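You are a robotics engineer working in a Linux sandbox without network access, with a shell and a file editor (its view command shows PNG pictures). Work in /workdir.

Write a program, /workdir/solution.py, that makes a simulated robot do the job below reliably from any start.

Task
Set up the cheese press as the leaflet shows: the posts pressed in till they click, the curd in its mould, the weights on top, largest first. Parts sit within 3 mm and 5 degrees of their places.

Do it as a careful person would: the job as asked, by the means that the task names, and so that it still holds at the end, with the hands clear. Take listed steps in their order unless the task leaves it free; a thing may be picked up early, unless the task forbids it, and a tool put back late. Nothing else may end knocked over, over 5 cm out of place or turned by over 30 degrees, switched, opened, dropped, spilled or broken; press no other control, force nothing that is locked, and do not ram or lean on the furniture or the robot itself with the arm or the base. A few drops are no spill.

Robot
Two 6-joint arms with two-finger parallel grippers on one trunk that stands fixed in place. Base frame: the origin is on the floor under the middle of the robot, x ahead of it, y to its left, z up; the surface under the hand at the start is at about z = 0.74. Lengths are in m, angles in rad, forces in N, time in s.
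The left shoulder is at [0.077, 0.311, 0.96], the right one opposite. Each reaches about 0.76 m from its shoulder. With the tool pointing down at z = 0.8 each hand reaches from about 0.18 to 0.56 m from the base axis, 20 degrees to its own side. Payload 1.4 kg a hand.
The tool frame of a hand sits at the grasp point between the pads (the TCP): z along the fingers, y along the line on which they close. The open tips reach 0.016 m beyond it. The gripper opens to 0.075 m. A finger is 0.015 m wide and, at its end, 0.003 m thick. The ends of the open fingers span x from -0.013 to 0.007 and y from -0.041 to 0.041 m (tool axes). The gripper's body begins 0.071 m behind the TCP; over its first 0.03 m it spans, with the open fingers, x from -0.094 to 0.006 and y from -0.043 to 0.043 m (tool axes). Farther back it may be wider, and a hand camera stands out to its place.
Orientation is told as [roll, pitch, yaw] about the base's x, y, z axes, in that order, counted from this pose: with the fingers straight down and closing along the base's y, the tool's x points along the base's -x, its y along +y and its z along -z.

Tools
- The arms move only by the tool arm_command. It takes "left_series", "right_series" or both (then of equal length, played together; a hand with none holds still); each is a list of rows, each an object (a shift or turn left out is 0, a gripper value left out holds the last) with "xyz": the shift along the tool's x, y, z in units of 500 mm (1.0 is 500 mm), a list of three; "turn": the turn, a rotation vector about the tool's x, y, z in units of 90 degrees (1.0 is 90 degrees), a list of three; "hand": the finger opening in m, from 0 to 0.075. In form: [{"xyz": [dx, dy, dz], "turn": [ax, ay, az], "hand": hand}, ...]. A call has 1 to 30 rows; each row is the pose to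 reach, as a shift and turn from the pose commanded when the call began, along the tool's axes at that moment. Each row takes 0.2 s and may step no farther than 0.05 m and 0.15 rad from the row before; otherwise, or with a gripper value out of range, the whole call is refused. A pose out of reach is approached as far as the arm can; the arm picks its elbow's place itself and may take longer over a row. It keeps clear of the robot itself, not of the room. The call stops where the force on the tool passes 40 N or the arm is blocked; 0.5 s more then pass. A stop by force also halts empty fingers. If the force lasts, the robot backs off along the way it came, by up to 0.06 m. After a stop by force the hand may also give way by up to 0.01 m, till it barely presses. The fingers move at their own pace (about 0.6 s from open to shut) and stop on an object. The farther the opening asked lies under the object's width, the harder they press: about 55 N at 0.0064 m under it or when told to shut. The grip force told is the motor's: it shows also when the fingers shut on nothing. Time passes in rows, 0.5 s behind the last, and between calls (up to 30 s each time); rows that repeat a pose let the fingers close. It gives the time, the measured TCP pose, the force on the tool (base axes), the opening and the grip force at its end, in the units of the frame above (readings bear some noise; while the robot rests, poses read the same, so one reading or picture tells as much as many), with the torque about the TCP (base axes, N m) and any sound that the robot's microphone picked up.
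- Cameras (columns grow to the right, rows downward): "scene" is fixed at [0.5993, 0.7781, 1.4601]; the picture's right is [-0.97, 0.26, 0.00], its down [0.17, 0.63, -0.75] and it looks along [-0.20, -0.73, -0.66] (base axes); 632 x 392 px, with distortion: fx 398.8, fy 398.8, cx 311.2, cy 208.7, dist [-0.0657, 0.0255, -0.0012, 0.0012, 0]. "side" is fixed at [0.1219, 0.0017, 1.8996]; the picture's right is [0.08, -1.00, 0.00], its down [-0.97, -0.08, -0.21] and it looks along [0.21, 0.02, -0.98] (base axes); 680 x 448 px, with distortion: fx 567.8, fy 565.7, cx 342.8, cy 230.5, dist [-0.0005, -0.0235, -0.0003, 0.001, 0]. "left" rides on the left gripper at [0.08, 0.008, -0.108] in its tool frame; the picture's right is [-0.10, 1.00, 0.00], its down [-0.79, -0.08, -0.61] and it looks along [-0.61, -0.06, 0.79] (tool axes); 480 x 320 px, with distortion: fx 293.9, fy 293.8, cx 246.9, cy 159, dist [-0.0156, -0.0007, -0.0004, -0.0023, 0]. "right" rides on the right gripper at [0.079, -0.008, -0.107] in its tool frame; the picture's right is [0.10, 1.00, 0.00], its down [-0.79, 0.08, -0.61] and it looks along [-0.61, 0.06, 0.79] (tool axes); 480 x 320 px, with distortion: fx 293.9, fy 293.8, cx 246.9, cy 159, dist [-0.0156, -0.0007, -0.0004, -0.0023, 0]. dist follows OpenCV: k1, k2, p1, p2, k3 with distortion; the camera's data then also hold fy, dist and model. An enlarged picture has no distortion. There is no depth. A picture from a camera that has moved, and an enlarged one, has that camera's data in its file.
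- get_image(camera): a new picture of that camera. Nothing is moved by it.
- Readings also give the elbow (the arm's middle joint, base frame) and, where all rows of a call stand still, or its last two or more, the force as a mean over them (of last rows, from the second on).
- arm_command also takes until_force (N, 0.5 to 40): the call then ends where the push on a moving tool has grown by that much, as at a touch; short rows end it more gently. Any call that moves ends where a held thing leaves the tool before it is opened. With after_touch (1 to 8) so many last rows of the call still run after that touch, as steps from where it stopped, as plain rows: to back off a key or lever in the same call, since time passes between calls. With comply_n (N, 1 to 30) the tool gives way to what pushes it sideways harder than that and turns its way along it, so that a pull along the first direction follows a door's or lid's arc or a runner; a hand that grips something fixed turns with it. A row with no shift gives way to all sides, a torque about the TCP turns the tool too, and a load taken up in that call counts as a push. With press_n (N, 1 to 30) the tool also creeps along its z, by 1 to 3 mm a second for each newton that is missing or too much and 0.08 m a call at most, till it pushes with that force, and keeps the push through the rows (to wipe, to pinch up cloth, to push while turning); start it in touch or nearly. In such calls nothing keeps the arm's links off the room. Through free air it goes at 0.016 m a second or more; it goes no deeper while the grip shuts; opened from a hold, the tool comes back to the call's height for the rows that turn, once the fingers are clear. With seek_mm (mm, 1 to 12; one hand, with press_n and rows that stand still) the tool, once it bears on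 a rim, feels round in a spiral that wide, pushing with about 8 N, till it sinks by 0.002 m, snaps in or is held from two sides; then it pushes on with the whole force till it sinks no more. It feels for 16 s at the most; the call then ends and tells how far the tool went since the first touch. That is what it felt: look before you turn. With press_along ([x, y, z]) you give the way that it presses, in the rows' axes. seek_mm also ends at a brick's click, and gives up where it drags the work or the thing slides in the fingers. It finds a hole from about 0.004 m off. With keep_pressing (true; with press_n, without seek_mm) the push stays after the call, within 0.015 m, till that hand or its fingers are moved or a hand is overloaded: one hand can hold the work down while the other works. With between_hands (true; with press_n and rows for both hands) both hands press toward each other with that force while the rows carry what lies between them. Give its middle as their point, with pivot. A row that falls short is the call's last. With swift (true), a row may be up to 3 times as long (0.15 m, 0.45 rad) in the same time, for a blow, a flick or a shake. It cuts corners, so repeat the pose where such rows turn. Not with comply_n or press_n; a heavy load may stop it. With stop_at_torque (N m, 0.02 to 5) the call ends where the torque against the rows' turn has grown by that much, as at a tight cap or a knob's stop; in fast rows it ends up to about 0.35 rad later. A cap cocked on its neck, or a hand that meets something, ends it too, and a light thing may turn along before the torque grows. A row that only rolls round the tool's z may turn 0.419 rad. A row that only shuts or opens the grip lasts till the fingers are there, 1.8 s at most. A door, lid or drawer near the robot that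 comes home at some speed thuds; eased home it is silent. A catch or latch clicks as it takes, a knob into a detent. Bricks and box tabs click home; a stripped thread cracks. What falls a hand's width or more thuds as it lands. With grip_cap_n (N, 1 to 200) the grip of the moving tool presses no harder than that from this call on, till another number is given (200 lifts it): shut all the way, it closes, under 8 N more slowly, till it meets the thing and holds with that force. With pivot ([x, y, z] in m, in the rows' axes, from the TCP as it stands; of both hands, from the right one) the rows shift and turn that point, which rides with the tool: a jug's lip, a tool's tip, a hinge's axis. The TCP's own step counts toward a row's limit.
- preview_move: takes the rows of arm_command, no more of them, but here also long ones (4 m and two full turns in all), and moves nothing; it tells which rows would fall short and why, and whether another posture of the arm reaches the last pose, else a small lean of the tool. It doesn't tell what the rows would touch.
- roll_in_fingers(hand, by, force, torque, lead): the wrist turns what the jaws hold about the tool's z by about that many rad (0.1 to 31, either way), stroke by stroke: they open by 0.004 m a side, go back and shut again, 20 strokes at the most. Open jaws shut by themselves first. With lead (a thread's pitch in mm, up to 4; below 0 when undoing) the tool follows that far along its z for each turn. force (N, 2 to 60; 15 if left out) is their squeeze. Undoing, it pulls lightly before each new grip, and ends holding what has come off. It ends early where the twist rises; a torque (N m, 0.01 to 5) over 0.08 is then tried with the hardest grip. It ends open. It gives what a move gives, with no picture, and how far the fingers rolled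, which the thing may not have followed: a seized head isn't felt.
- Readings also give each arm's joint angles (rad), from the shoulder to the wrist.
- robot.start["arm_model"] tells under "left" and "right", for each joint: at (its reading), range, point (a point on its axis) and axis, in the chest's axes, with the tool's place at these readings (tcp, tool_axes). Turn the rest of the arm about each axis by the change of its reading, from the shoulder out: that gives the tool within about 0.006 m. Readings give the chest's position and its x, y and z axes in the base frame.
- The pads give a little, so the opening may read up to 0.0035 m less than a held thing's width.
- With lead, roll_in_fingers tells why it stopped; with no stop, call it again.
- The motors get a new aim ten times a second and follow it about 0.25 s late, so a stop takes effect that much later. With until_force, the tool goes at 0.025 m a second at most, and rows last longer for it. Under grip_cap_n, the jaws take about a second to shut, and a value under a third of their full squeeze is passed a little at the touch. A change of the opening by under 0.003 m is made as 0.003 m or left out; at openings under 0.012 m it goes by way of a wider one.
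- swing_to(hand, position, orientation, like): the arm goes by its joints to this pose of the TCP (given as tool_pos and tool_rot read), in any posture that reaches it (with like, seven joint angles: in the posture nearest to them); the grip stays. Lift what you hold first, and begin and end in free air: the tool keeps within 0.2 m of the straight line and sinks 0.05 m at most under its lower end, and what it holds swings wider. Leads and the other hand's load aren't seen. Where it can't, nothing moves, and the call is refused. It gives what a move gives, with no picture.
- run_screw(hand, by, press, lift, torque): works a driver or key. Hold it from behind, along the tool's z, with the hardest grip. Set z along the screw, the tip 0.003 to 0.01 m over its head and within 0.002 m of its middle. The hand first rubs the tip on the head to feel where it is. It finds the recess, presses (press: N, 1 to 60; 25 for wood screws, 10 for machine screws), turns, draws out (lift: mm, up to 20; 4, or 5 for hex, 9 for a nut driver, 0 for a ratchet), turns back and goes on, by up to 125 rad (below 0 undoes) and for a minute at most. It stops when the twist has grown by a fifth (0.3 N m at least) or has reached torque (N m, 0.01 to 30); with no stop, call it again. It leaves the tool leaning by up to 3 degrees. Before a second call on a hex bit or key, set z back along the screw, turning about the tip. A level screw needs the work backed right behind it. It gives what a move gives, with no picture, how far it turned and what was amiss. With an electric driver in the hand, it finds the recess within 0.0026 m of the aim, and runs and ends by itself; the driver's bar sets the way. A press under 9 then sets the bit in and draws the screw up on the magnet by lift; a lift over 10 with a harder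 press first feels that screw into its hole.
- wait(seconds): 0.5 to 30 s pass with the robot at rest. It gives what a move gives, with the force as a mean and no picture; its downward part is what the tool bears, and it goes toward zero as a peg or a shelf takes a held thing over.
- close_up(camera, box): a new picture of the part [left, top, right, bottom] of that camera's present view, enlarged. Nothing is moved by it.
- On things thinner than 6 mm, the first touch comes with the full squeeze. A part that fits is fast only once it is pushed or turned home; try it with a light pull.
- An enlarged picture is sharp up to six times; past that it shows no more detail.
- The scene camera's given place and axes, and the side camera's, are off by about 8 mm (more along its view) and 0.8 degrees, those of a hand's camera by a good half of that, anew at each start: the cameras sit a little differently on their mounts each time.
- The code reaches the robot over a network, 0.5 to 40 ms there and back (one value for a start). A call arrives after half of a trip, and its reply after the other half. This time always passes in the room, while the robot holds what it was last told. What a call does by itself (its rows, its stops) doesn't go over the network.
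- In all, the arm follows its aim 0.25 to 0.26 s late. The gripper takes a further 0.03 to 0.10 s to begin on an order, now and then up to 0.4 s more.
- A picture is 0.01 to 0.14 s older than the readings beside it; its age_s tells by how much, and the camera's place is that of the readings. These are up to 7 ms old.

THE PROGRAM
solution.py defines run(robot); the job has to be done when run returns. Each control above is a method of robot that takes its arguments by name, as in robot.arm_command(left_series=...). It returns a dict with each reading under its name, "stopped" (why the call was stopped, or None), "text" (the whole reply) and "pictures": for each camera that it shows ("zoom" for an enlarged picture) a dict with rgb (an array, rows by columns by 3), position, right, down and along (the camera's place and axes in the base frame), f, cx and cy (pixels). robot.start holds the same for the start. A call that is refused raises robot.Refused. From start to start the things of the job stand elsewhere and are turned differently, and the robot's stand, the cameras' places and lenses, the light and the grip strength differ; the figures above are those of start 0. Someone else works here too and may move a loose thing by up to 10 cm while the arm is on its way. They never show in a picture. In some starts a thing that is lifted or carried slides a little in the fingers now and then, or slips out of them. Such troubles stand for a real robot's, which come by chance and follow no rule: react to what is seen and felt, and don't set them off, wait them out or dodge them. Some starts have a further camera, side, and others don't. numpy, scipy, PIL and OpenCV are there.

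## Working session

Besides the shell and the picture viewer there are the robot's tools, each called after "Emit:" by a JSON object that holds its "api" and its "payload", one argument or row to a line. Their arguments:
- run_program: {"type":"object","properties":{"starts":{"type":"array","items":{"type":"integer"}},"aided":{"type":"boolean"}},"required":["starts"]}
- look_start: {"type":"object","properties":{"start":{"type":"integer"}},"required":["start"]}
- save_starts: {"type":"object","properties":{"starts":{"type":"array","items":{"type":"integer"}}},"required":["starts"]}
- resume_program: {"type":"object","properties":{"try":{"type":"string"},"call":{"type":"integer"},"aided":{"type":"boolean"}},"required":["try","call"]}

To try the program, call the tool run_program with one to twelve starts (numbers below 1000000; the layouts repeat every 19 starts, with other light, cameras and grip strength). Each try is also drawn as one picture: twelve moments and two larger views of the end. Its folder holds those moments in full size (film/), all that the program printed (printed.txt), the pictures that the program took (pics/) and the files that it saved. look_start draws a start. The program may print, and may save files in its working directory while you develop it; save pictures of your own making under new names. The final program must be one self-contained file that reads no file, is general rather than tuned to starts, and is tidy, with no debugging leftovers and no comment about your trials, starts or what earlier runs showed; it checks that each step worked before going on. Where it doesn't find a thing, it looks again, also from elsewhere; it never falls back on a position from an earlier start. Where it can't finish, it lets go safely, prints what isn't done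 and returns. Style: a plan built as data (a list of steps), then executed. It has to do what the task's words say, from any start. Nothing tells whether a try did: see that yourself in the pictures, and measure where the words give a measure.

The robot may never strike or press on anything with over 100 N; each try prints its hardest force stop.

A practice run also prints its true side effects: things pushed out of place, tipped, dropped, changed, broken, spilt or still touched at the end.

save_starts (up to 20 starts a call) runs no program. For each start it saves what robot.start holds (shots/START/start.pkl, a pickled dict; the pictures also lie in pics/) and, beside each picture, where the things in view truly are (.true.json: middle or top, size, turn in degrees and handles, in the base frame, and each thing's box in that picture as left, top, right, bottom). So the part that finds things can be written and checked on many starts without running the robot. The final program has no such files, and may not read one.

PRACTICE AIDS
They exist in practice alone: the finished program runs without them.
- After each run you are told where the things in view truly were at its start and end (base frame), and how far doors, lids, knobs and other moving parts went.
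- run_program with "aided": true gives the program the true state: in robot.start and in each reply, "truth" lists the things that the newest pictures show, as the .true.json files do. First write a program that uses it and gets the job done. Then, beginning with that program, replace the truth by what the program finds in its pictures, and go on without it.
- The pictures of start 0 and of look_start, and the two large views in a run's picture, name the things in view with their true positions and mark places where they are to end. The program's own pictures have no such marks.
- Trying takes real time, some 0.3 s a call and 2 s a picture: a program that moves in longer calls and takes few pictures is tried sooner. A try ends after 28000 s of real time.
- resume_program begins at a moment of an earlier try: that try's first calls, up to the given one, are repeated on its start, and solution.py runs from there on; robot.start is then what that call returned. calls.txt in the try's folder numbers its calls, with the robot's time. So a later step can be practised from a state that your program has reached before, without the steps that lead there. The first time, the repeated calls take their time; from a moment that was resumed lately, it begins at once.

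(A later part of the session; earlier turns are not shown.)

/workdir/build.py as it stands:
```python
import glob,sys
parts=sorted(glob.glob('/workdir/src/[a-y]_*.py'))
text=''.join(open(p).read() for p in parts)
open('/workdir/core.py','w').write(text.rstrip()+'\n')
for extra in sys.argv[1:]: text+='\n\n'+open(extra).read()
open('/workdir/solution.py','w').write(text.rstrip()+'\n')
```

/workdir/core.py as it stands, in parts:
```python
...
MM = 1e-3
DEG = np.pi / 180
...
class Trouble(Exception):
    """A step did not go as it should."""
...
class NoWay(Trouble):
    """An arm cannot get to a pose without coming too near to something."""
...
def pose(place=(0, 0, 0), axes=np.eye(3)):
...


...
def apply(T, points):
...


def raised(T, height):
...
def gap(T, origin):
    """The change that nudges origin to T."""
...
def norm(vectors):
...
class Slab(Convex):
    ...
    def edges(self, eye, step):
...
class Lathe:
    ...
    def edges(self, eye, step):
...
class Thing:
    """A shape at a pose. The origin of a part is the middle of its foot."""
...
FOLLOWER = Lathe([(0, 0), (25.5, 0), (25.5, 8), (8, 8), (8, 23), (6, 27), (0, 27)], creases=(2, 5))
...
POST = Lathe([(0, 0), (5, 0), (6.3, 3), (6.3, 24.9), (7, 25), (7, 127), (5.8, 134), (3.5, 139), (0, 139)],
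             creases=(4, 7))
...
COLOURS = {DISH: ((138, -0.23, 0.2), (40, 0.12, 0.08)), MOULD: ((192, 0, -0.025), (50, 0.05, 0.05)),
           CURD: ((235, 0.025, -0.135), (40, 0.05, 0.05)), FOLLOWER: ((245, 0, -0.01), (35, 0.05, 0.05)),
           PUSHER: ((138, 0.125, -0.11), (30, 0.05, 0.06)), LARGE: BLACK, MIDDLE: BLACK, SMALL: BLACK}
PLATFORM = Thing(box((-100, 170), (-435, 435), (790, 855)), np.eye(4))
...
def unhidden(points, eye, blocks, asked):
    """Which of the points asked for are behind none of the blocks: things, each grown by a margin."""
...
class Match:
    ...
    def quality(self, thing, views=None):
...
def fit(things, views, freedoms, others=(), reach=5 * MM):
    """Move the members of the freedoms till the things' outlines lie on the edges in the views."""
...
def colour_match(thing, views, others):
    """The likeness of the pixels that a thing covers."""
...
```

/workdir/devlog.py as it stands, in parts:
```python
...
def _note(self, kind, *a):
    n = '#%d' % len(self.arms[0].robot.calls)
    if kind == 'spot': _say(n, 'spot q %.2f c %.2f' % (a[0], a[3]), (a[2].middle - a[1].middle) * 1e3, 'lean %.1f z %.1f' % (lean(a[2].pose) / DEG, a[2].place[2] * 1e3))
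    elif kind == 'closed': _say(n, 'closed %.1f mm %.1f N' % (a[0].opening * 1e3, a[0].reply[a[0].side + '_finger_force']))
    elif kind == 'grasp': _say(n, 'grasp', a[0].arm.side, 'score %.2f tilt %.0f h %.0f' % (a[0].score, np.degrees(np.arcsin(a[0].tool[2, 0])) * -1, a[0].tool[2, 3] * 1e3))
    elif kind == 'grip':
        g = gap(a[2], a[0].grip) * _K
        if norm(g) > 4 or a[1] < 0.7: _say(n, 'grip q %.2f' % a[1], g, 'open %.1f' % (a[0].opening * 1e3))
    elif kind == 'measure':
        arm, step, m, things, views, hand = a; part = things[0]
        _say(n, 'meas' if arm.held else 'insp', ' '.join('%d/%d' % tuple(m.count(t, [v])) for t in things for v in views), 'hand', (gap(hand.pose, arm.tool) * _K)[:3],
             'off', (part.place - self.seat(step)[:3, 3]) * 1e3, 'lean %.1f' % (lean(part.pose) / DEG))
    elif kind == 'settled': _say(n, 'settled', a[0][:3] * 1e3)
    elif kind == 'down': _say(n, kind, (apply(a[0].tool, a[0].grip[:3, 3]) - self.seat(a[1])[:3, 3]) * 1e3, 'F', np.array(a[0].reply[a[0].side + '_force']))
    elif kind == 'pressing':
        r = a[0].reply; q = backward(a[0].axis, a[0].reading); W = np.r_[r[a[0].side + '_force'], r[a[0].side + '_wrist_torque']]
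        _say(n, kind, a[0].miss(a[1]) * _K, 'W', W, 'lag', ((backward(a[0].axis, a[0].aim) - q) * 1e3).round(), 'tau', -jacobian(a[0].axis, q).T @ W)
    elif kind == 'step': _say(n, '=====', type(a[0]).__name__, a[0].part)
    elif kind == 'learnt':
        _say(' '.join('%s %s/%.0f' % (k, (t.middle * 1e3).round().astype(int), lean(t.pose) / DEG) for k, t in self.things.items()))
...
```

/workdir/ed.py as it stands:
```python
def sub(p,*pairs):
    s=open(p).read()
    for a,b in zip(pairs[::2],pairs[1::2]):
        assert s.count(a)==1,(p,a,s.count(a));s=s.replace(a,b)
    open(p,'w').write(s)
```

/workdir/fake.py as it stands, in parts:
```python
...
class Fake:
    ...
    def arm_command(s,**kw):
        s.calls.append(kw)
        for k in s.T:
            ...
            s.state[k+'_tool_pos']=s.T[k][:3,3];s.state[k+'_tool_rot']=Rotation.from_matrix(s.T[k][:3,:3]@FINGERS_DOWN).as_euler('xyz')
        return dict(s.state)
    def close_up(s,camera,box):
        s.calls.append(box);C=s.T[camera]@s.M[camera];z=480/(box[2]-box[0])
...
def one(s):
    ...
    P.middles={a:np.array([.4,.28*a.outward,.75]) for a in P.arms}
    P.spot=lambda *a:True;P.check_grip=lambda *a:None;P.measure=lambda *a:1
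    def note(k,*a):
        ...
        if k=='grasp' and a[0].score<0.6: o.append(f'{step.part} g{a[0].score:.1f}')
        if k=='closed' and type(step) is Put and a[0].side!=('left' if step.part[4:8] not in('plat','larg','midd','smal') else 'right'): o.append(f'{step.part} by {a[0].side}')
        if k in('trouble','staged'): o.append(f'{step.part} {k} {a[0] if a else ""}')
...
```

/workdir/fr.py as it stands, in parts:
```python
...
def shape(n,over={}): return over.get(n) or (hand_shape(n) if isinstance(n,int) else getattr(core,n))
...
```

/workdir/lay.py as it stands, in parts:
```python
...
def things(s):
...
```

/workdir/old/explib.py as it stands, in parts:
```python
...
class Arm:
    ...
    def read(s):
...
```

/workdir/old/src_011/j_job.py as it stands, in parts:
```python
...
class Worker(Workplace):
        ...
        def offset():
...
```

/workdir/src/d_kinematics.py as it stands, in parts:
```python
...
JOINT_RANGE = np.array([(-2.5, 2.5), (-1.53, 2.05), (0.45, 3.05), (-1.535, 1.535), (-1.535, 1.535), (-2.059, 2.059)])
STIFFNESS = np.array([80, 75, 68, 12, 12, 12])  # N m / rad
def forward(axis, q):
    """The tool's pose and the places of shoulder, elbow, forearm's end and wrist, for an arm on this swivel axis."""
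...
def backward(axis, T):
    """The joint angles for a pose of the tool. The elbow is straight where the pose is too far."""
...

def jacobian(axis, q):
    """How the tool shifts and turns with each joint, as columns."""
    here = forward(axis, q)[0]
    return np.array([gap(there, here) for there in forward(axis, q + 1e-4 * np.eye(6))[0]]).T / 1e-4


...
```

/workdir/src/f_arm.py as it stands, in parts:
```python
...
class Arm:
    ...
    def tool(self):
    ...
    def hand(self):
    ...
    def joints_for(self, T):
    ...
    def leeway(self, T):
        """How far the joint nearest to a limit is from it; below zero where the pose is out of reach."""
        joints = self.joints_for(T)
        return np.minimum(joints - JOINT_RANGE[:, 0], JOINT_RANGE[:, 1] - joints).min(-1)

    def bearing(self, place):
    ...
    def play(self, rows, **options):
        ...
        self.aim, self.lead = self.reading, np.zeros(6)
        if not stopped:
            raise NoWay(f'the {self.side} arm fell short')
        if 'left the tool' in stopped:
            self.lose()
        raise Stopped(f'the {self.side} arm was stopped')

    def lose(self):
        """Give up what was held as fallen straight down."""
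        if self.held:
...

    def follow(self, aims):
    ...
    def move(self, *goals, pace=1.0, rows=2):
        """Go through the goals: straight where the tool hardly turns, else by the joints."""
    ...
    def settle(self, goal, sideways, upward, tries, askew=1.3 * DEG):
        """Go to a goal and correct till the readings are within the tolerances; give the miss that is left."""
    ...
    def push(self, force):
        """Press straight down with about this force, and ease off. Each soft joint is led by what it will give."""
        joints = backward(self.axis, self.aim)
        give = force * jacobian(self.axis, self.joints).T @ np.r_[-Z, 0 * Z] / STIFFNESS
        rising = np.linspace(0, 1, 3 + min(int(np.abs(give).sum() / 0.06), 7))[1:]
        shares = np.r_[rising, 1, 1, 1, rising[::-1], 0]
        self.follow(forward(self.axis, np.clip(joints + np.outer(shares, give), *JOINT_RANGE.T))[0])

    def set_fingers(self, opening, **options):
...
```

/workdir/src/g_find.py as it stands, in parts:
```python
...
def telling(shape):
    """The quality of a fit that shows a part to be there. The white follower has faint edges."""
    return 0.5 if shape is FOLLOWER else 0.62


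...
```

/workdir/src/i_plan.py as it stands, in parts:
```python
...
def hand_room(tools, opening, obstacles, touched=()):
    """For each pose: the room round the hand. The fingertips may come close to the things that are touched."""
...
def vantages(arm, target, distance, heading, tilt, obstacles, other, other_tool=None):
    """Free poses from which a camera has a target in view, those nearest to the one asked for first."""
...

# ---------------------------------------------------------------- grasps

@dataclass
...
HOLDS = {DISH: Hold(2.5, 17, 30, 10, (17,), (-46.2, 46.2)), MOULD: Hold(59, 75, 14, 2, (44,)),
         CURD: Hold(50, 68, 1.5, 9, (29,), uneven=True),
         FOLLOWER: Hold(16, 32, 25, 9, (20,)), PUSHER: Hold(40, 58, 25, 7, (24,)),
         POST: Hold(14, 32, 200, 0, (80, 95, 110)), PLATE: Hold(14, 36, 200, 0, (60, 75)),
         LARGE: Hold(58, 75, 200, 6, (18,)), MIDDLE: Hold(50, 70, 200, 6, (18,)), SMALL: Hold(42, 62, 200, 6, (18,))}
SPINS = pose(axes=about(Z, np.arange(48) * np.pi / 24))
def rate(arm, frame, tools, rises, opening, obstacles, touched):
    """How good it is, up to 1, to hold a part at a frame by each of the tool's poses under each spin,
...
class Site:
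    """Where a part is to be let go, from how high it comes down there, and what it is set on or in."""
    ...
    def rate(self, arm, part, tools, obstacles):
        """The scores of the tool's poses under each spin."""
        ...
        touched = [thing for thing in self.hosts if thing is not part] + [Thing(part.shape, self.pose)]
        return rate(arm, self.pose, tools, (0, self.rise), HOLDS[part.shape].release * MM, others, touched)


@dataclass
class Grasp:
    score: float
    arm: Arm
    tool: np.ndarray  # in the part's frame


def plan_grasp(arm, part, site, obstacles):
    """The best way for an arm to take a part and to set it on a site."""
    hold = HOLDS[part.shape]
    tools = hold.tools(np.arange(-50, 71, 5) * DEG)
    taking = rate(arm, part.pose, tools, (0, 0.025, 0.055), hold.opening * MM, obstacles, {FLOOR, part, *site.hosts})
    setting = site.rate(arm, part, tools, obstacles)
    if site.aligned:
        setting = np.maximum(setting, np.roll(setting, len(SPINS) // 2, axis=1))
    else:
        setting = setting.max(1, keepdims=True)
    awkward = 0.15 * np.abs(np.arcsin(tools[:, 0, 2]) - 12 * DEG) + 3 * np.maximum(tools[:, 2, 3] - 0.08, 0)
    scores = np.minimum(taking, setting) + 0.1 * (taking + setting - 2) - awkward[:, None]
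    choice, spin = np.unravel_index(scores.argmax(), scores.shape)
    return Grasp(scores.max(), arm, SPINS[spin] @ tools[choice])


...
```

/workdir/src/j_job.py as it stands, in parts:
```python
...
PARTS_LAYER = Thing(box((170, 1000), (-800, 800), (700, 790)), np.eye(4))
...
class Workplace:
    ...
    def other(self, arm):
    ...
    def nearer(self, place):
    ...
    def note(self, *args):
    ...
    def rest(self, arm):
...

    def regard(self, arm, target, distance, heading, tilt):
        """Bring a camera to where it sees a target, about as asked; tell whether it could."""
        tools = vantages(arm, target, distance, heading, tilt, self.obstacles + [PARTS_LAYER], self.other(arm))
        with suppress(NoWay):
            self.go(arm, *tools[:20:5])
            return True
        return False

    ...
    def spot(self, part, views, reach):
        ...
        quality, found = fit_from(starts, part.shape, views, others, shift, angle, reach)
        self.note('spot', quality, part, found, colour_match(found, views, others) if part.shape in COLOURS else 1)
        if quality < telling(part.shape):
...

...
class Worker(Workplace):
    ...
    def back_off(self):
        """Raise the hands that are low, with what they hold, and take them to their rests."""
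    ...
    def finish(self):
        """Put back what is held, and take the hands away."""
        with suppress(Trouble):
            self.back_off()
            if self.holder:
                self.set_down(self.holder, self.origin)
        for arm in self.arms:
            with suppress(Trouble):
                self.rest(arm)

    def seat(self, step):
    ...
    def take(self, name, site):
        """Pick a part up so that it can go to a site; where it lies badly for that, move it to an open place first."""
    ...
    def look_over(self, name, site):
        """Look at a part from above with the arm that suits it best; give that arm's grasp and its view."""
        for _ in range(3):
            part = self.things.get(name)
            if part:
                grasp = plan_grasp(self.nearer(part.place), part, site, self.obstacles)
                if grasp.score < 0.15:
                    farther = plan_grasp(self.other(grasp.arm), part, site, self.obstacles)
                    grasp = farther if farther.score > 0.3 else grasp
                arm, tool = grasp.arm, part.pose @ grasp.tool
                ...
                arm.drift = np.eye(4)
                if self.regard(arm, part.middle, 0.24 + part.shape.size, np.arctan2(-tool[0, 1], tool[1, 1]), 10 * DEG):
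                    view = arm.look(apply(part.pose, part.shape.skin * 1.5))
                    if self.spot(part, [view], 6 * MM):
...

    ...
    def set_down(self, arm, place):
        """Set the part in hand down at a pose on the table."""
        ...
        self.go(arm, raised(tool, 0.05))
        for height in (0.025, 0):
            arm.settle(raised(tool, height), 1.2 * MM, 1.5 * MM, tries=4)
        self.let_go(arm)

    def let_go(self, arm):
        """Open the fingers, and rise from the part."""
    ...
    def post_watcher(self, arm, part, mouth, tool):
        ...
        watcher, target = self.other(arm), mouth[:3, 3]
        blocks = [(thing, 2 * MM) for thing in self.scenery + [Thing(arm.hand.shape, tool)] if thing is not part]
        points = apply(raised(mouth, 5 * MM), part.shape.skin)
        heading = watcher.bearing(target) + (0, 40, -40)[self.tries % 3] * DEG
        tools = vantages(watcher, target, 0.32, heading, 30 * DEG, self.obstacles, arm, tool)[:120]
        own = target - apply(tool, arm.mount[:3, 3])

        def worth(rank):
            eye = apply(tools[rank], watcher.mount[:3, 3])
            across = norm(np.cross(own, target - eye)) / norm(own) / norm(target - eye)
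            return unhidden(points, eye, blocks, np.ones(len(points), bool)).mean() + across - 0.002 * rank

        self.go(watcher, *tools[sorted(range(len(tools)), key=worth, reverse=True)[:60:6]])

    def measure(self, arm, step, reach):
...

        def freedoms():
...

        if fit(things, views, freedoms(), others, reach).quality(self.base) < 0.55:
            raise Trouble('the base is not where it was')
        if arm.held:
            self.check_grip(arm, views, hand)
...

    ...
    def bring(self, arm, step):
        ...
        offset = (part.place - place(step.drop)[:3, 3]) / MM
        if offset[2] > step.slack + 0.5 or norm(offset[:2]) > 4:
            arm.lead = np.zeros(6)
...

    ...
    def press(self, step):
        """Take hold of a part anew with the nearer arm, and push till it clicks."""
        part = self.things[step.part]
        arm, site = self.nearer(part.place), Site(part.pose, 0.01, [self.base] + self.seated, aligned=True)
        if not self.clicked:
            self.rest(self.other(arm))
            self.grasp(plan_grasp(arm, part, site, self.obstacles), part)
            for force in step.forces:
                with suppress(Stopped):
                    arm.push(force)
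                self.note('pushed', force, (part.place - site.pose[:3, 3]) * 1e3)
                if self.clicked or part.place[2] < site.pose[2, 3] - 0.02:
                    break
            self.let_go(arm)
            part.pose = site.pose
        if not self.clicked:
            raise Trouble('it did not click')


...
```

```bash
cd /workdir && cp solution.py keep_022.py && cat > solution.py <<'EOF'
import numpy as np
def run(robot):
    def go(tag,v,n,turn=(0,0,0),back=False):
        S=list(np.arange(1,n+1)/n)
        if back: S=S+S[::-1][1:]+[0]
        r=robot.arm_command(left_series=[{'xyz':(np.array(v)*s/0.5).tolist(),'turn':(np.array(turn)*s/90).tolist()} for s in S])
        print(tag,np.round(r['left_tool_pos'],3),np.degrees(r['left_tool_rot']).round(1),[l for l in r['text'].split('\n') if 'reach' in l or 'stopped' in l or 'command' in l])
    go('zero',(0,0,0),2)
    go('far',(-0.5,0,0),13);go('zero',(0,0,0),2);go('back .5',(0.2,0,0),6)
    go('far and back',(-0.35,0,0),10,back=True)
    go('in',(0.16,-0.1,0),8)
    go('roll',(0,0,0),20,turn=(0,0,150));go('zero',(0,0,0),2);go('unroll',(0,0,0),20,turn=(0,0,-100))
EOF
```

```text
(no output)
```

Emit:
{"api": "run_program", "payload": {
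  "starts": [0],
  "aided": true
}}

```text
start 0: the program ran to its end; ended at 18 s after 9 calls; force stops 0; side effects: none; picture: runs/023_start0/film.png
truly, at the start (base frame, m): cheese press base middle [0.355, -0.038, 0.757], turned 177.0 degrees; whey dish middle [0.329, 0.154, 0.76], turned 76.0 degrees; cheese mould middle [0.43, 0.147, 0.777], turned -90.0 degrees; round of curd middle [0.495, 0.408, 0.758], turned 69.0 degrees; follower middle [0.325, 0.328, 0.762], turned -54.0 degrees; pusher block middle [0.42, 0.32, 0.765], turned -103.0 degrees; pressing plate middle [0.515, -0.384, 0.799], turned 116.0 degrees; large press weight middle [0.33, -0.307, 0.762], turned -90.0 degrees; middle press weight middle [0.278, -0.441, 0.761], turned 25.0 degrees; small press weight middle [0.33, -0.218, 0.762], turned -90.0 degrees; press post middle [0.51, 0.32, 0.818], turned -90.0 degrees; press post middle [0.51, 0.26, 0.818], turned -90.0 degrees; press post middle [0.51, 0.2, 0.818], turned -90.0 degrees; press post middle [0.51, 0.14, 0.818], turned -90.0 degrees; right cheese board middle [0.405, -0.31, 0.744], turned -90.0 degrees; left cheese board middle [0.405, 0.23, 0.755], turned -90.0 degrees
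truly, at the end (base frame, m): cheese press base middle [0.355, -0.038, 0.757], turned 177.0 degrees; whey dish middle [0.329, 0.154, 0.76], turned 76.0 degrees; cheese mould middle [0.43, 0.147, 0.777], turned -90.0 degrees; round of curd middle [0.495, 0.408, 0.758], turned 69.0 degrees; follower middle [0.325, 0.328, 0.762], turned -54.0 degrees; pusher block middle [0.42, 0.32, 0.765], turned -103.0 degrees; pressing plate middle [0.515, -0.384, 0.799], turned 116.0 degrees; large press weight middle [0.33, -0.307, 0.762], turned -90.0 degrees; middle press weight middle [0.278, -0.441, 0.761], turned 25.0 degrees; small press weight middle [0.33, -0.218, 0.762], turned -90.0 degrees; press post middle [0.51, 0.32, 0.818], turned -90.0 degrees; press post middle [0.51, 0.26, 0.818], turned -90.0 degrees; press post middle [0.51, 0.2, 0.818], turned -90.0 degrees; press post middle [0.51, 0.14, 0.818], turned -90.0 degrees; right cheese board middle [0.405, -0.31, 0.744], turned -90.0 degrees; left cheese board middle [0.405, 0.23, 0.755], turned -90.0 degrees
zero [0.267 0.458 1.007] [0.5 0.  0. ] []
far [0.383 0.464 1.004] [ 1.7 -2.6  0.2] ['left hand out of reach, approached as far as the arm can: row 3 (row 3: joint 4 at its end (1 is at the shoulder); short by 0.008 m and 0.0 rad)']
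zero [0.384 0.463 1.004] [ 1.6 -2.6 -0.1] []
back .5 [0.175 0.458 1.005] [ 0.9 -0.1  0. ] []
far and back [0.391 0.461 1.002] [ 1.7 -3.   0.1] ['left hand out of reach, approached as far as the arm can: row 7 (row 7: joint 4 at its end (1 is at the shoulder); short by 0.037 m and 0.0 rad)']
in [0.225 0.358 1.001] [ 0.6 -0.9  0.1] []
roll [0.224 0.356 1.001] [   0.5    1.  -112.4] ['left hand out of reach, approached as far as the arm can: row 16 (row 16: joint 4, 6 at its end (1 is at the shoulder); short by 0.001 m and 0.14 rad)']
zero [0.225 0.356 1.001] [   0.6    1.  -112.4] []
unroll [0.221 0.356 1.   ] [  0.8   0.  -13. ] []
```

```bash
cd /workdir && sed -n '471,473p' runs/022_start96/calls.txt | cut -c1-120; cat > solution.py <<'EOF'
import numpy as np
def run(robot):
    def show(tag,r): print(tag,r['t'],np.round(r['left_tool_pos'],4),np.degrees(r['left_tool_rot']).round(1),r['left_force'],r['left_gripper_width'],[l[:200] for l in r['text'].split('\n') if not l.startswith(('left_','right_','chest','t:'))]);return r
    r=show('start',robot.start)
    try: r=show('swing',robot.swing_to(hand='left',position=list(r['left_tool_pos']),orientation=list(r['left_tool_rot']),like=list(r['left_joint angles'])))
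    except robot.Refused as e: print('refused',e)
    r=show('open',robot.arm_command(left_series=[{'hand':0.03},{},{},{}]))
    r=show('up',robot.arm_command(left_series=[{'xyz':[0,0,-0.02*i]} for i in range(1,8)]))
    r=show('swing',robot.swing_to(hand='left',position=list(r['left_tool_pos']),orientation=list(r['left_tool_rot']),like=list(r['left_joint angles'])))
    r=show('swing',robot.swing_to(hand='left',position=list(r['left_tool_pos']),orientation=list(r['left_tool_rot']),like=list(r['left_joint angles'])))
EOF
```

```text
471 676.7 s arm_command
472 678.6 s arm_command
473 680.2 s arm_command
```

Emit:
{"api": "resume_program", "payload": {
  "try": "022_start96",
  "call": 471,
  "aided": true
}}

```text
start 96: the program ran to its end; ended at 682 s after 5 calls; force stops 0; side effects: none; picture: runs/024_start96/film.png
truly, at the start (base frame, m): cheese press base middle [0.284, 0.072, 0.757], turned 159.0 degrees; whey dish middle [0.277, 0.272, 0.76], turned -93.0 degrees; cheese mould middle [0.381, 0.248, 0.777], turned -93.0 degrees; round of curd middle [0.48, 0.508, 0.758], turned -87.0 degrees; follower middle [0.273, 0.418, 0.762], turned -10.0 degrees; pusher block middle [0.379, 0.326, 0.765], turned -179.0 degrees; pressing plate middle [0.441, -0.311, 0.799], turned -60.0 degrees; large press weight middle [0.213, -0.237, 0.76], turned -152.0 degrees; middle press weight middle [0.245, -0.33, 0.762], turned -82.0 degrees; small press weight middle [0.275, -0.138, 0.762], turned 39.0 degrees; press post middle [0.471, 0.415, 0.818], turned -93.0 degrees; press post middle [0.467, 0.355, 0.818], turned -93.0 degrees; press post middle [0.464, 0.296, 0.818], turned -93.0 degrees; press post middle [0.46, 0.236, 0.818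], turned -93.0 degrees; left cheese board middle [0.361, 0.332, 0.755], turned -93.0 degrees; right cheese board middle [0.363, -0.215, 0.744], turned -90.0 degrees
truly, at the end (base frame, m): cheese press base middle [0.284, 0.072, 0.757], turned 159.0 degrees; whey dish middle [0.285, 0.072, 0.78], turned -129.0 degrees; cheese mould middle [0.284, 0.072, 0.801], turned -144.0 degrees; round of curd middle [0.286, 0.073, 0.795], turned -160.0 degrees; follower middle [0.284, 0.072, 0.827], turned -113.0 degrees; pusher block middle [0.285, 0.072, 0.839], turned 137.0 degrees; pressing plate middle [0.441, -0.311, 0.799], turned -60.0 degrees; large press weight middle [0.213, -0.237, 0.76], turned -152.0 degrees; middle press weight middle [0.245, -0.33, 0.762], turned -82.0 degrees; small press weight middle [0.275, -0.138, 0.762], turned 39.0 degrees; press post middle [0.471, 0.415, 0.818], turned -93.0 degrees; press post middle [0.189, 0.053, 0.826], turned -103.0 degrees; press post middle [0.379, 0.091, 0.825], turned -126.0 degrees; press post middle [0.342, -0.006, 0.825], turned -131.0 degrees; right cheese board middle [0.363, -0.215, 0.744], turned -90.0 degrees; left cheese board middle [0.361, 0.332, 0.755], turned -93.0 degrees
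start 676.7 [0.1903 0.0654 0.8627] [  2.6 -31.9  -1.6] [-0.1, -1.1, 11.9] 0.013 ["left hand out of reach, approached as far as the arm can: row 4 (row 4: the arm would meet the robot's body; short by 0.007 m and 0.017 rad)", "left joints allow a turn about the tool's z of: [0.0, 0.0]"]
swing 677.4 [0.191  0.0652 0.8635] [  2.4 -32.1  -1.4] [-0.5, -2.6, 0.8] 0.013 []
open 679.0 [0.1907 0.0649 0.8634] [  2.3 -32.1  -1.4] [-0.2, -0.7, 0.3] 0.03 ["left joints allow a turn about the tool's z of: [1.571, -0.698]"]
up 680.9 [0.1527 0.0643 0.9197] [  2.8 -31.7  -1.7] [0.1, 3.2, -1.4] 0.03 ["left joints allow a turn about the tool's z of: [3.665, -0.524]"]
swing 681.6 [0.1529 0.0646 0.9196] [  2.8 -31.7  -1.7] [1.0, -0.3, 0.4] 0.03 []
swing 682.4 [0.1531 0.0646 0.9196] [  2.8 -31.7  -1.6] [0.2, -0.4, 0.1] 0.03 []
```

```bash
cd /workdir && python - <<'EOF'
from ed import sub
sub('src/d_kinematics.py','''def jacobian(axis, q):
    """How the tool shifts and turns with each joint, as columns."""
    here = forward(axis, q)[0]
    return np.array([gap(there, here) for there in forward(axis, q + 1e-4 * np.eye(6))[0]]).T / 1e-4
''','''def give(q, force):
    """How far each soft joint gives while the tool presses straight down with a force."""
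    rises = forward(0 * Z, q[..., None, :] + 1e-4 * np.eye(6))[0][..., 2, 3] - forward(0 * Z, q)[0][..., None, 2, 3]
    return -force * rises / 1e-4 / STIFFNESS


def leeway(q):
    """How far the joint nearest to a limit is from it; below zero where one is past it."""
    return np.minimum(q - JOINT_RANGE[:, 0], JOINT_RANGE[:, 1] - q).min(-1)
''')
sub('src/f_arm.py','''        """How far the joint nearest to a limit is from it; below zero where the pose is out of reach."""
        joints = self.joints_for(T)
        return np.minimum(joints - JOINT_RANGE[:, 0], JOINT_RANGE[:, 1] - joints).min(-1)
''','''        return leeway(self.joints_for(T))
''','''        if not stopped:
            raise NoWay(f'the {self.side} arm fell short')
''','''        if not stopped:
            self.relax()
            raise NoWay(f'the {self.side} arm fell short')
''','''    def lose(self):
''','''    def relax(self):
        """Command the very pose that the arm is at."""
        place, axes, joints = (list(self.reply[f'{self.side}_{key}']) for key in ('tool_pos', 'tool_rot', 'joint angles'))
        with suppress(self.robot.Refused):
            self.take(self.robot.swing_to(hand=self.side, position=place, orientation=axes, like=joints))

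    def lose(self):
''','''        joints = backward(self.axis, self.aim)
        give = force * jacobian(self.axis, self.joints).T @ np.r_[-Z, 0 * Z] / STIFFNESS
        rising = np.linspace(0, 1, 3 + min(int(np.abs(give).sum() / 0.06), 7))[1:]
        shares = np.r_[rising, 1, 1, 1, rising[::-1], 0]
        self.follow(forward(self.axis, np.clip(joints + np.outer(shares, give), *JOINT_RANGE.T))[0])
''','''        joints, lead = backward(self.axis, self.aim), give(self.joints, force)
        rising = np.linspace(0, 1, 3 + min(int(np.abs(lead).sum() / 0.06), 7))[1:]
        shares = np.r_[rising, 1, 1, 1, rising[::-1], 0]
        self.follow(forward(self.axis, np.clip(joints + np.outer(shares, lead), *JOINT_RANGE.T))[0])
''')
sub('src/i_plan.py','''# ---------------------------------------------------------------- grasps
''','''def in_view(arm, tools, points, blocks):
    """For each pose: the share of some points that the blocks do not hide from the hand's camera."""
    blocks, every = [(thing, 2 * MM) for thing in blocks], np.ones(len(points), bool)
    return np.array([unhidden(points, apply(tool, arm.mount[:3, 3]), blocks, every).mean() for tool in tools])


# ---------------------------------------------------------------- grasps
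''','''        return rate(arm, self.pose, tools, (0, self.rise), HOLDS[part.shape].release * MM, others, touched)

''','''        return rate(arm, self.pose, tools, (0, self.rise), HOLDS[part.shape].release * MM, others, touched)

    def outlook(self, arm, part, tools, obstacles):
        """The best score here that each of the tool's poses allows, for each spin at which the part is taken."""
        scores = self.rate(arm, part, tools, obstacles)
        if self.aligned:
            return np.maximum(scores, np.roll(scores, len(SPINS) // 2, axis=1))
        return scores.max(1, keepdims=True)


@dataclass
class Shove:
    """A push straight down on a part where it stands among its hosts."""
    force: float
    hosts: list

    def outlook(self, arm, part, tools, obstacles):
        """How freely the joints can be led for the push. The robot keeps even its commands clear of its body."""
        joints = arm.joints_for(part.pose @ SPINS @ tools[:, None])
        led = joints + give(joints, self.force)
        room = hand_room(forward(arm.axis, led)[0], HOLDS[part.shape].width * MM, [PLATFORM])
        return np.minimum(0.5 + np.minimum(leeway(led) / 0.3, room / 0.03), 1) - 0.3 * norm(led - joints)

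''','''    """The best way for an arm to take a part and to set it on a site."""''','''    """The best way for an arm to take a part and to set it on a site, or to shove it."""''',
'''    setting = site.rate(arm, part, tools, obstacles)
    if site.aligned:
        setting = np.maximum(setting, np.roll(setting, len(SPINS) // 2, axis=1))
    else:
        setting = setting.max(1, keepdims=True)
''','''    setting = site.outlook(arm, part, tools, obstacles)
''')
sub('src/j_job.py','''    def regard(self, arm, target, distance, heading, tilt):
        """Bring a camera to where it sees a target, about as asked; tell whether it could."""
        tools = vantages(arm, target, distance, heading, tilt, self.obstacles + [PARTS_LAYER], self.other(arm))
        with suppress(NoWay):
            self.go(arm, *tools[:20:5])
            return True
''','''    def regard(self, arm, target, distance, heading, tilt, part=None):
        """Bring a camera to where it sees a target, or all of a part, about as asked; tell whether it could."""
        tools = vantages(arm, target, distance, heading, tilt, self.obstacles + [PARTS_LAYER], self.other(arm))
        points = apply(part.pose, part.shape.skin) if part else target[None]
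        shown = in_view(arm, tools, points, [thing for thing in self.scenery if thing is not part] if part else [PLATFORM])
        with suppress(NoWay):
            self.go(arm, *tools[shown >= max([0.2, *shown]) - 0.15][:20:5])
            return True
''','''                if self.regard(arm, part.middle, 0.24 + part.shape.size, np.arctan2(-tool[0, 1], tool[1, 1]), 10 * DEG):
''','''                heading = np.arctan2(-tool[0, 1], tool[1, 1])
                if self.regard(arm, part.middle, 0.24 + part.shape.size, heading, 10 * DEG, part):
''',"self.note('spot', quality, part, found, colour_match(found, views, others) if part.shape in COLOURS else 1)","self.note('spot', quality, part, found or part)",
'''        with suppress(Trouble):
            self.back_off()
            if self.holder:
                self.set_down(self.holder, self.origin)
        for arm in self.arms:
            with suppress(Trouble):
                self.rest(arm)
''','''        for _ in range(3):
            with suppress(Trouble):
                self.back_off()
                if not self.holder:
                    return
                self.set_down(self.holder, self.origin)
''','''        for height in (0.025, 0):
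            arm.settle(raised(tool, height), 1.2 * MM, 1.5 * MM, tries=4)
        self.let_go(arm)
''','''        for height in (0.025, 0.007):
            arm.settle(raised(tool, height), 1.5 * MM, 1.5 * MM, tries=4)
        arm.move(tool, pace=0.5, rows=3)
        self.let_go(arm)
''','''        blocks = [(thing, 2 * MM) for thing in self.scenery + [Thing(arm.hand.shape, tool)] if thing is not part]
        points = apply(raised(mouth, 5 * MM), part.shape.skin)
''','''        blocks = [thing for thing in self.scenery + [Thing(arm.hand.shape, tool)] if thing is not part]
''','''        own = target - apply(tool, arm.mount[:3, 3])

        def worth(rank):
            eye = apply(tools[rank], watcher.mount[:3, 3])
            across = norm(np.cross(own, target - eye)) / norm(own) / norm(target - eye)
            return unhidden(points, eye, blocks, np.ones(len(points), bool)).mean() + across - 0.002 * rank

        self.go(watcher, *tools[sorted(range(len(tools)), key=worth, reverse=True)[:60:6]])
''','''        own, rays = target - apply(tool, arm.mount[:3, 3]), target - (tools @ watcher.mount)[:, :3, 3]
        across = norm(np.cross(own, rays)) / norm(own) / norm(rays)
        shown = in_view(watcher, tools, apply(raised(mouth, 5 * MM), part.shape.skin), blocks)
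        self.go(watcher, *tools[np.argsort(0.002 * np.arange(len(tools)) - shown - across)[:60:6]])
''','''        if fit(things, views, freedoms(), others, reach).quality(self.base) < 0.55:
            raise Trouble('the base is not where it was')
''','''        match = fit(things, views, freedoms(), others, reach)
        if max(match.quality(thing) for thing in things) < 0.55:
            raise Trouble('the press is not where it was')
''','''        """Take hold of a part anew with the nearer arm, and push till it clicks."""
        part = self.things[step.part]
        arm, site = self.nearer(part.place), Site(part.pose, 0.01, [self.base] + self.seated, aligned=True)
        if not self.clicked:
            self.rest(self.other(arm))
            self.grasp(plan_grasp(arm, part, site, self.obstacles), part)
            for force in step.forces:
                with suppress(Stopped):
                    arm.push(force)
                self.note('pushed', force, (part.place - site.pose[:3, 3]) * 1e3)
                if self.clicked or part.place[2] < site.pose[2, 3] - 0.02:
                    break
            self.let_go(arm)
            part.pose = site.pose
        if not self.clicked:
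            raise Trouble('it did not click')
''','''        """Take hold of a part anew, and push till it clicks. The arms take turns if it does not."""
        if self.clicked:
            return
        part, shove = self.things[step.part], Shove(step.forces[2], [self.base] + self.seated)
        near, far = (plan_grasp(arm, part, shove, self.obstacles)
                     for arm in (self.nearer(part.place), self.other(self.nearer(part.place))))
        grasp = far if far.score > (0.15 if self.tries % 2 else near.score + 0.3) else near
        arm, stand = grasp.arm, part.pose
        self.rest(self.other(arm))
        self.grasp(grasp, part)
        try:
            for force in step.forces:
                with suppress(Stopped, NoWay):
                    arm.push(force)
                self.note('pushed', force, (part.place - stand[:3, 3]) * 1e3)
                if self.clicked or part.place[2] < stand[2, 3] - 0.02:
                    break
        finally:
            part.pose = stand
            self.let_go(arm)
        if not self.clicked:
            raise Trouble('it did not click')
''')
sub('devlog.py',"'spot q %.2f c %.2f' % (a[0], a[3])","'spot q %.2f' % a[0]")
s=open('devlog.py').read();i=s.index("    elif kind == 'pressing'");j=s.index("    elif kind == 'step'");open('devlog.py','w').write(s[:i]+s[j:])
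EOF
python build.py devlog.py; cat tplan.py | head -30; ls shots | tr '\n' ' '; grep -h 'pushed' runs/022_*/notes.txt | awk '{print $3}' | sort | uniq -c
```

```text
from dev import *
import lay,time,sys,multiprocessing as mp
cv2.setNumThreads(1)
SH={'base':BASE,'dish':DISH,'mould':MOULD,'curd':CURD,'follower':FOLLOWER,'pusher':PUSHER,'plate':PLATE,'large':LARGE,'middle':MIDDLE,'small':SMALL}
def world(s,rng=None):
    th=lay.things(s);W={}
    for n,sh in SH.items():
        t=[t for t in th if n in t['name']][0];h=t['size'][2] if n=='plate' else 2*sh.middle[2]
        R=about(Z,t['yaw']*DEG)
        if t['tilt']:
            b=[b for b in th if ('left' if n in('dish','mould','curd','follower','pusher') else 'right')+' cheese board' in b['name']][0]
            d=np.array(t['centre'][:2])-b['centre'][:2];e=np.abs(d)-[.125,.14];w=np.eye(3)[e.argmax()]*np.sign(d[e.argmax()])
            R=turn(np.cross(Z,w)*t['tilt']*DEG)
        W[n]=Thing(sh,pose(np.array(t['centre'])-R[:,2]*h/2,R))
    P=sorted([t['centre'] for t in th if 'post' in t['name']],key=lambda c:c[1])
    for i,c in enumerate(P): W[f'post{i}']=Thing(POST,pose([*c[:2],BOARD]))
    W['rack']=Thing(RACK,pose([*np.mean(P,0)[:2],BOARD]))
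    return W
def one(s):
    st=pickle.load(open(f'shots/{s}/start.pkl','rb'));arms={k:Arm(Stub(st),k) for k in('left','right')};W=world(s);B=W['base'].pose;o=f'{s:2d}';t=time.time()
    holes=sorted(HOLES,key=lambda h:-norm(apply(B,np.r_[h,0]*MM)-arms['left'].axis))
    steps=[('dish','left',(0,0,29),26,0),('mould','left',(0,0,33),38,0),('curd','left',(0,0,35),40,35),('follower','left',(0,0,72),37,0),('pusher','left',(0,0,79),40,0)]+[(f'post{i}','left',(*h,10),45,0) for i,h in enumerate(holes)]+[('plate','right',(0,0,111),55,0),('large','right',(0,0,125),100,0),('middle','right',(0,0,151),75,0),('small','right',(0,0,178),50,0)]
    hosts=[W['base']]
    for n,side,seat,rise,drop in steps:
        S=B@pose(np.array(seat)*MM);g=plan_grasp(arms[side],W[n],raised(S,drop*MM),rise*MM,list(W.values())+[PLATFORM,FLOOR],hosts+([W['rack']] if 0 else []))
        q=arms[side].joints_for(g.source@g.tool);q2=arms[side].joints_for(S@g.spin@g.tool)
        o+=f' {n[:2]} {g.score:.1f}/{np.arcsin(g.tool[0,2])/DEG:.0f}'+'!'*int(g.score<0.4)
        W[n].pose=S@g.spin if n!='plate' else S;hosts.append(W[n])
    return o+f' t{time.time()-t:.0f}'
if __name__=='__main__':
0 1 10 11 12 13 14 15 16 17 18 19 2 3 4 5 6 7 8 9      38 14
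     31 20
     14 26
      3 32
```

```bash
cd /workdir && python - <<'EOF'
from ed import sub
sub('fake.py',"""        return dict(s.state)
    def close_up""","""            m=1 if k=='left' else -1;q=backward(np.array(s.start['chest position'])+[0.06,0.3*m,0],s.T[k])
            s.state[k+'_joint angles']=[-m*q[0],q[1],0,q[2],q[3],m*q[4]+np.pi/2,m*q[5]]
        return dict(s.state)
    def close_up""","P.spot=lambda *a:True;","P.check_base=lambda *a:None;P.spot=lambda *a:True;",
"if k=='closed' and type(step) is Put and a[0].side","if k=='grasp' and type(step) is Press: o.append(f'P{a[0].arm.side[0]}{a[0].score:.1f}/{np.degrees(np.arcsin(a[0].tool[2,0]))*-1:.0f}')\n        if k=='closed' and type(step) is Put and a[0].side")
EOF
time OMP_NUM_THREADS=1 python fake.py 'range(19)' 2>&1 | sed "s/', '/; /g" | cut -c1-330
```

```text
0 ['Pr0.9/10; Pl0.9/10; Pr1.0/10'] calls 351 t 21
1 ['Pr0.9/10; Pl0.9/10; Pl0.7/-5; Pl0.9/5'] calls 351 t 22
2 ['Pr0.9/15; Pr0.9/10; Pl0.9/10'] calls 359 t 18
3 ['the curd staged [420. 280. 750.]; Pr1.0/10; Pr0.9/10'] calls 379 t 22
4 ['Pr0.9/10; Pl0.9/10'] calls 353 t 22
5 ['Pr0.9/10; Pl0.9/10'] calls 356 t 18
6 ['the curd staged [400. 280. 750.]; Pr0.9/30; Pl0.9/25; Pr0.9/10; Pl0.9/10'] calls 373 t 16
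7 ['Pr0.9/10; Pl0.9/10'] calls 350 t 20
8 ['the curd staged [400. 280. 750.]; Pr0.9/10; Pl0.9/10'] calls 367 t 21
9 ['Pl0.9/10; Pr0.9/10; Pl1.0/10'] calls 352 t 24
10 ['Pr0.9/15; Pl0.9/20; Pl0.9/10'] calls 349 t 19
11 ['Pr0.9/20; Pr0.9/10; Pl0.9/10'] calls 362 t 19
12 ['Pr0.9/10; Pl0.9/10; Pr1.0/10'] calls 351 t 24
13 ['Pr0.9/10; Pl0.9/10'] calls 352 t 21
14 ['Pr0.9/10; Pr0.9/5; Pl0.9/10'] calls 355 t 24
15 ['Pl0.9/15; Pl0.9/10; the middle weight g0.2'] calls 349 t 18
16 ['the curd staged [380. 300. 750.]; Pl0.9/10; Pl1.0/10; Pl0.9/-0'] calls 368 t 23
17 ['Pr0.9/10; Pr1.0/10'] calls 355 t 21
18 ['Pr0.9/20; Pr0.9/10; Pl0.9/10; the large weight g0.4'] calls 353 t 17
real	3m23.216s
user	6m24.227s
sys	0m3.396s
```

```bash
cd /workdir && grep -c caught runs/022_*/notes.txt | tr '\n' ' ' | sed 's/runs.022_start//g; s/.notes.txt//g'; echo; grep -B9 -A3 'does not go' runs/022_start95/notes.txt | cut -c1-130; grep -B7 -A3 'does not go' runs/022_start99/notes.txt | cut -c1-130;  grep -B5 -A7 'does not sit' runs/022_start109/notes.txt | cut -c1-130; grep -B4 -A8 'trouble it is not where' runs/022_start98/notes.txt | cut -c1-130
```

```text
100:2 103:1 104:0 107:1 108:0 109:0 111:0 95:4 96:0 97:2 98:5 99:0 
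#432 settled [-0.1  0.4  0.6]
#434 meas 42/50 39/49 49/51 98/101 hand [-0.4  0.5 -1. ] off [-0.3  0.5 21.1] lean 0.5
#437 caught [ 1.6 -2.2 17.1] [ 1.3 -1.9  4.3]
#438 settled [ 0.2 -0.1  1. ]
#440 meas 44/51 40/53 50/52 102/104 hand [ 0.5 -1.1  1.1] off [ 0.3 -1.  22.5] lean 0.3
#442 settled [ 0.5 -0.5  0.5]
#444 meas 40/50 39/51 50/52 101/103 hand [-0.  -0.3 -0.3] off [-0.5  0.2 21.6] lean 0.6
#451 down [0.2 0.3 1.8] F [-1.2  0.9  1.8]
#453 meas 25/30 32/35 45/46 103/104 hand [-0.4  0.   0.6] off [-0.7  1.7  4.1] lean 0.5
#453 trouble it does not go into its place
#459 base 0.9557522123893806 [ 0.1 -0.2 -0.   0.   0.   1.3]
#464 meas 46/49 51/56 54/54 98/99 hand [ 0.3  1.  -0.2] off [ 1.4 -0.6 41.5] lean 3.1
#467 settled [-0.   0.4  0.5]
#422 meas 49/54 38/46 63/64 109/110 hand [-1.9 -1.1 -1.1] off [-2.2 -0.5 21.7] lean 0.7
#429 settled [-0.5  0.4 -0.5]
#431 meas 47/53 37/44 59/63 109/111 hand [0.9 0.4 0.3] off [ 1.3  0.1 23.1] lean 0.3
#433 settled [ 0.  -0.5 -0.1]
#435 meas 46/53 35/44 59/62 110/112 hand [ 0.8  0.1 -0.2] off [ 0.7  0.9 22.5] lean 0.5
#442 down [-1.1  0.3  1. ] F [-2.5  2.4  1.8]
#444 meas 27/32 24/28 61/62 116/118 hand [ 0.6 -0.2  1.1] off [-1.2  1.8  3.8] lean 1.2
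#444 trouble it does not go into its place
#450 base 0.956140350877193 [-0.9  0.6 -0.   0.   0.   0.7]
#455 meas 50/53 44/48 60/64 116/117 hand [ 0.1  0.7 -0.1] off [ 0.7  0.7 43.7] lean 2.4
#462 settled [ 0.   0.9 -0.9]
#513 meas 46/49 44/56 71/74 119/124 hand [0.7 0.  0.1] off [ 0.1  0.  22.7] lean 0.6
#520 down [-1.1  0.9  1.6] F [-0.7  0.   3.6]
#522 grip q 0.69 [ 1.3  0.  -2.8  0.3  0.3 -0.1] open 12.9
#522 meas 27/32 24/37 71/74 129/129 hand [ 0.6  0.  -0.6] off [-1.2  2.9  3.3] lean 0.8
#526 insp 100/120 50/72 71/71 132/134 hand [-0.8  0.5 -0.4] off [-2.8  5.7 -0.3] lean 3.6
#526 trouble it does not sit as it should
#533 base 0.8723404255319149 [-0.4  1.2 -0.   0.  -0.   9.7]
#537 insp 92/109 56/70 151/161 128/131 hand [-0.6  0.7  1.2] off [-0.1  0.3  0.3] lean 0.3
#537 ===== Press post 3
#538 grasp right score 0.99 tilt 15 h 80
#541 spot q 0.79 c 1.00 [0.1 0.8 0.4] lean 0.0 z 756.9
#545 spot q 0.84 c 1.00 [-0.4 -0.4 -0. ] lean 0.0 z 756.9
#546 closed 12.9 mm 51.2 N
#638 ===== Press post 4
#640 grasp right score 0.99 tilt 15 h 80
#643 spot q 0.74 c 1.00 [-1.   1.9 -0.3] lean 0.0 z 756.2
#647 spot q 0.58 c 1.00 [ 1.1  0.6 -0.7] lean 0.0 z 755.6
#647 trouble it is not where it was
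#653 base 0.9090909090909091 [-0.7  0.9 -0.   0.   0.   3.5]
#653 grasp right score 0.99 tilt 15 h 80
#656 spot q 0.81 c 1.00 [0.4 0.2 0.3] lean 0.0 z 756.5
#659 spot q 0.68 c 1.00 [-0.3 -0.9  0.2] lean 0.0 z 756.8
#660 closed 12.9 mm 50.2 N
#661 pushed 14 [ 0.1 -0.9  1. ]
#662 pushed 20 [-0.7 -0.5  0.5]
   #663 {'heard': 'snap'}
```

```bash
cd /workdir && python - <<'EOF'
from ed import sub
sub('src/g_find.py','''The white follower has faint edges."""
    return 0.5 if shape is FOLLOWER else 0.62''','''The white follower and the bright posts have faint edges."""
    return 0.5 if shape in (FOLLOWER, POST) else 0.62''')
sub('src/j_job.py','''        if offset[2] > step.slack + 0.5 or norm(offset[:2]) > 4:''','''        if offset[2] > np.clip(0.4 * (step.mouth - step.drop), 3.5, 6) or norm(offset[:2]) > 4:''')
EOF
python build.py devlog.py && python -c "import core"
```

```text
(no output)
```

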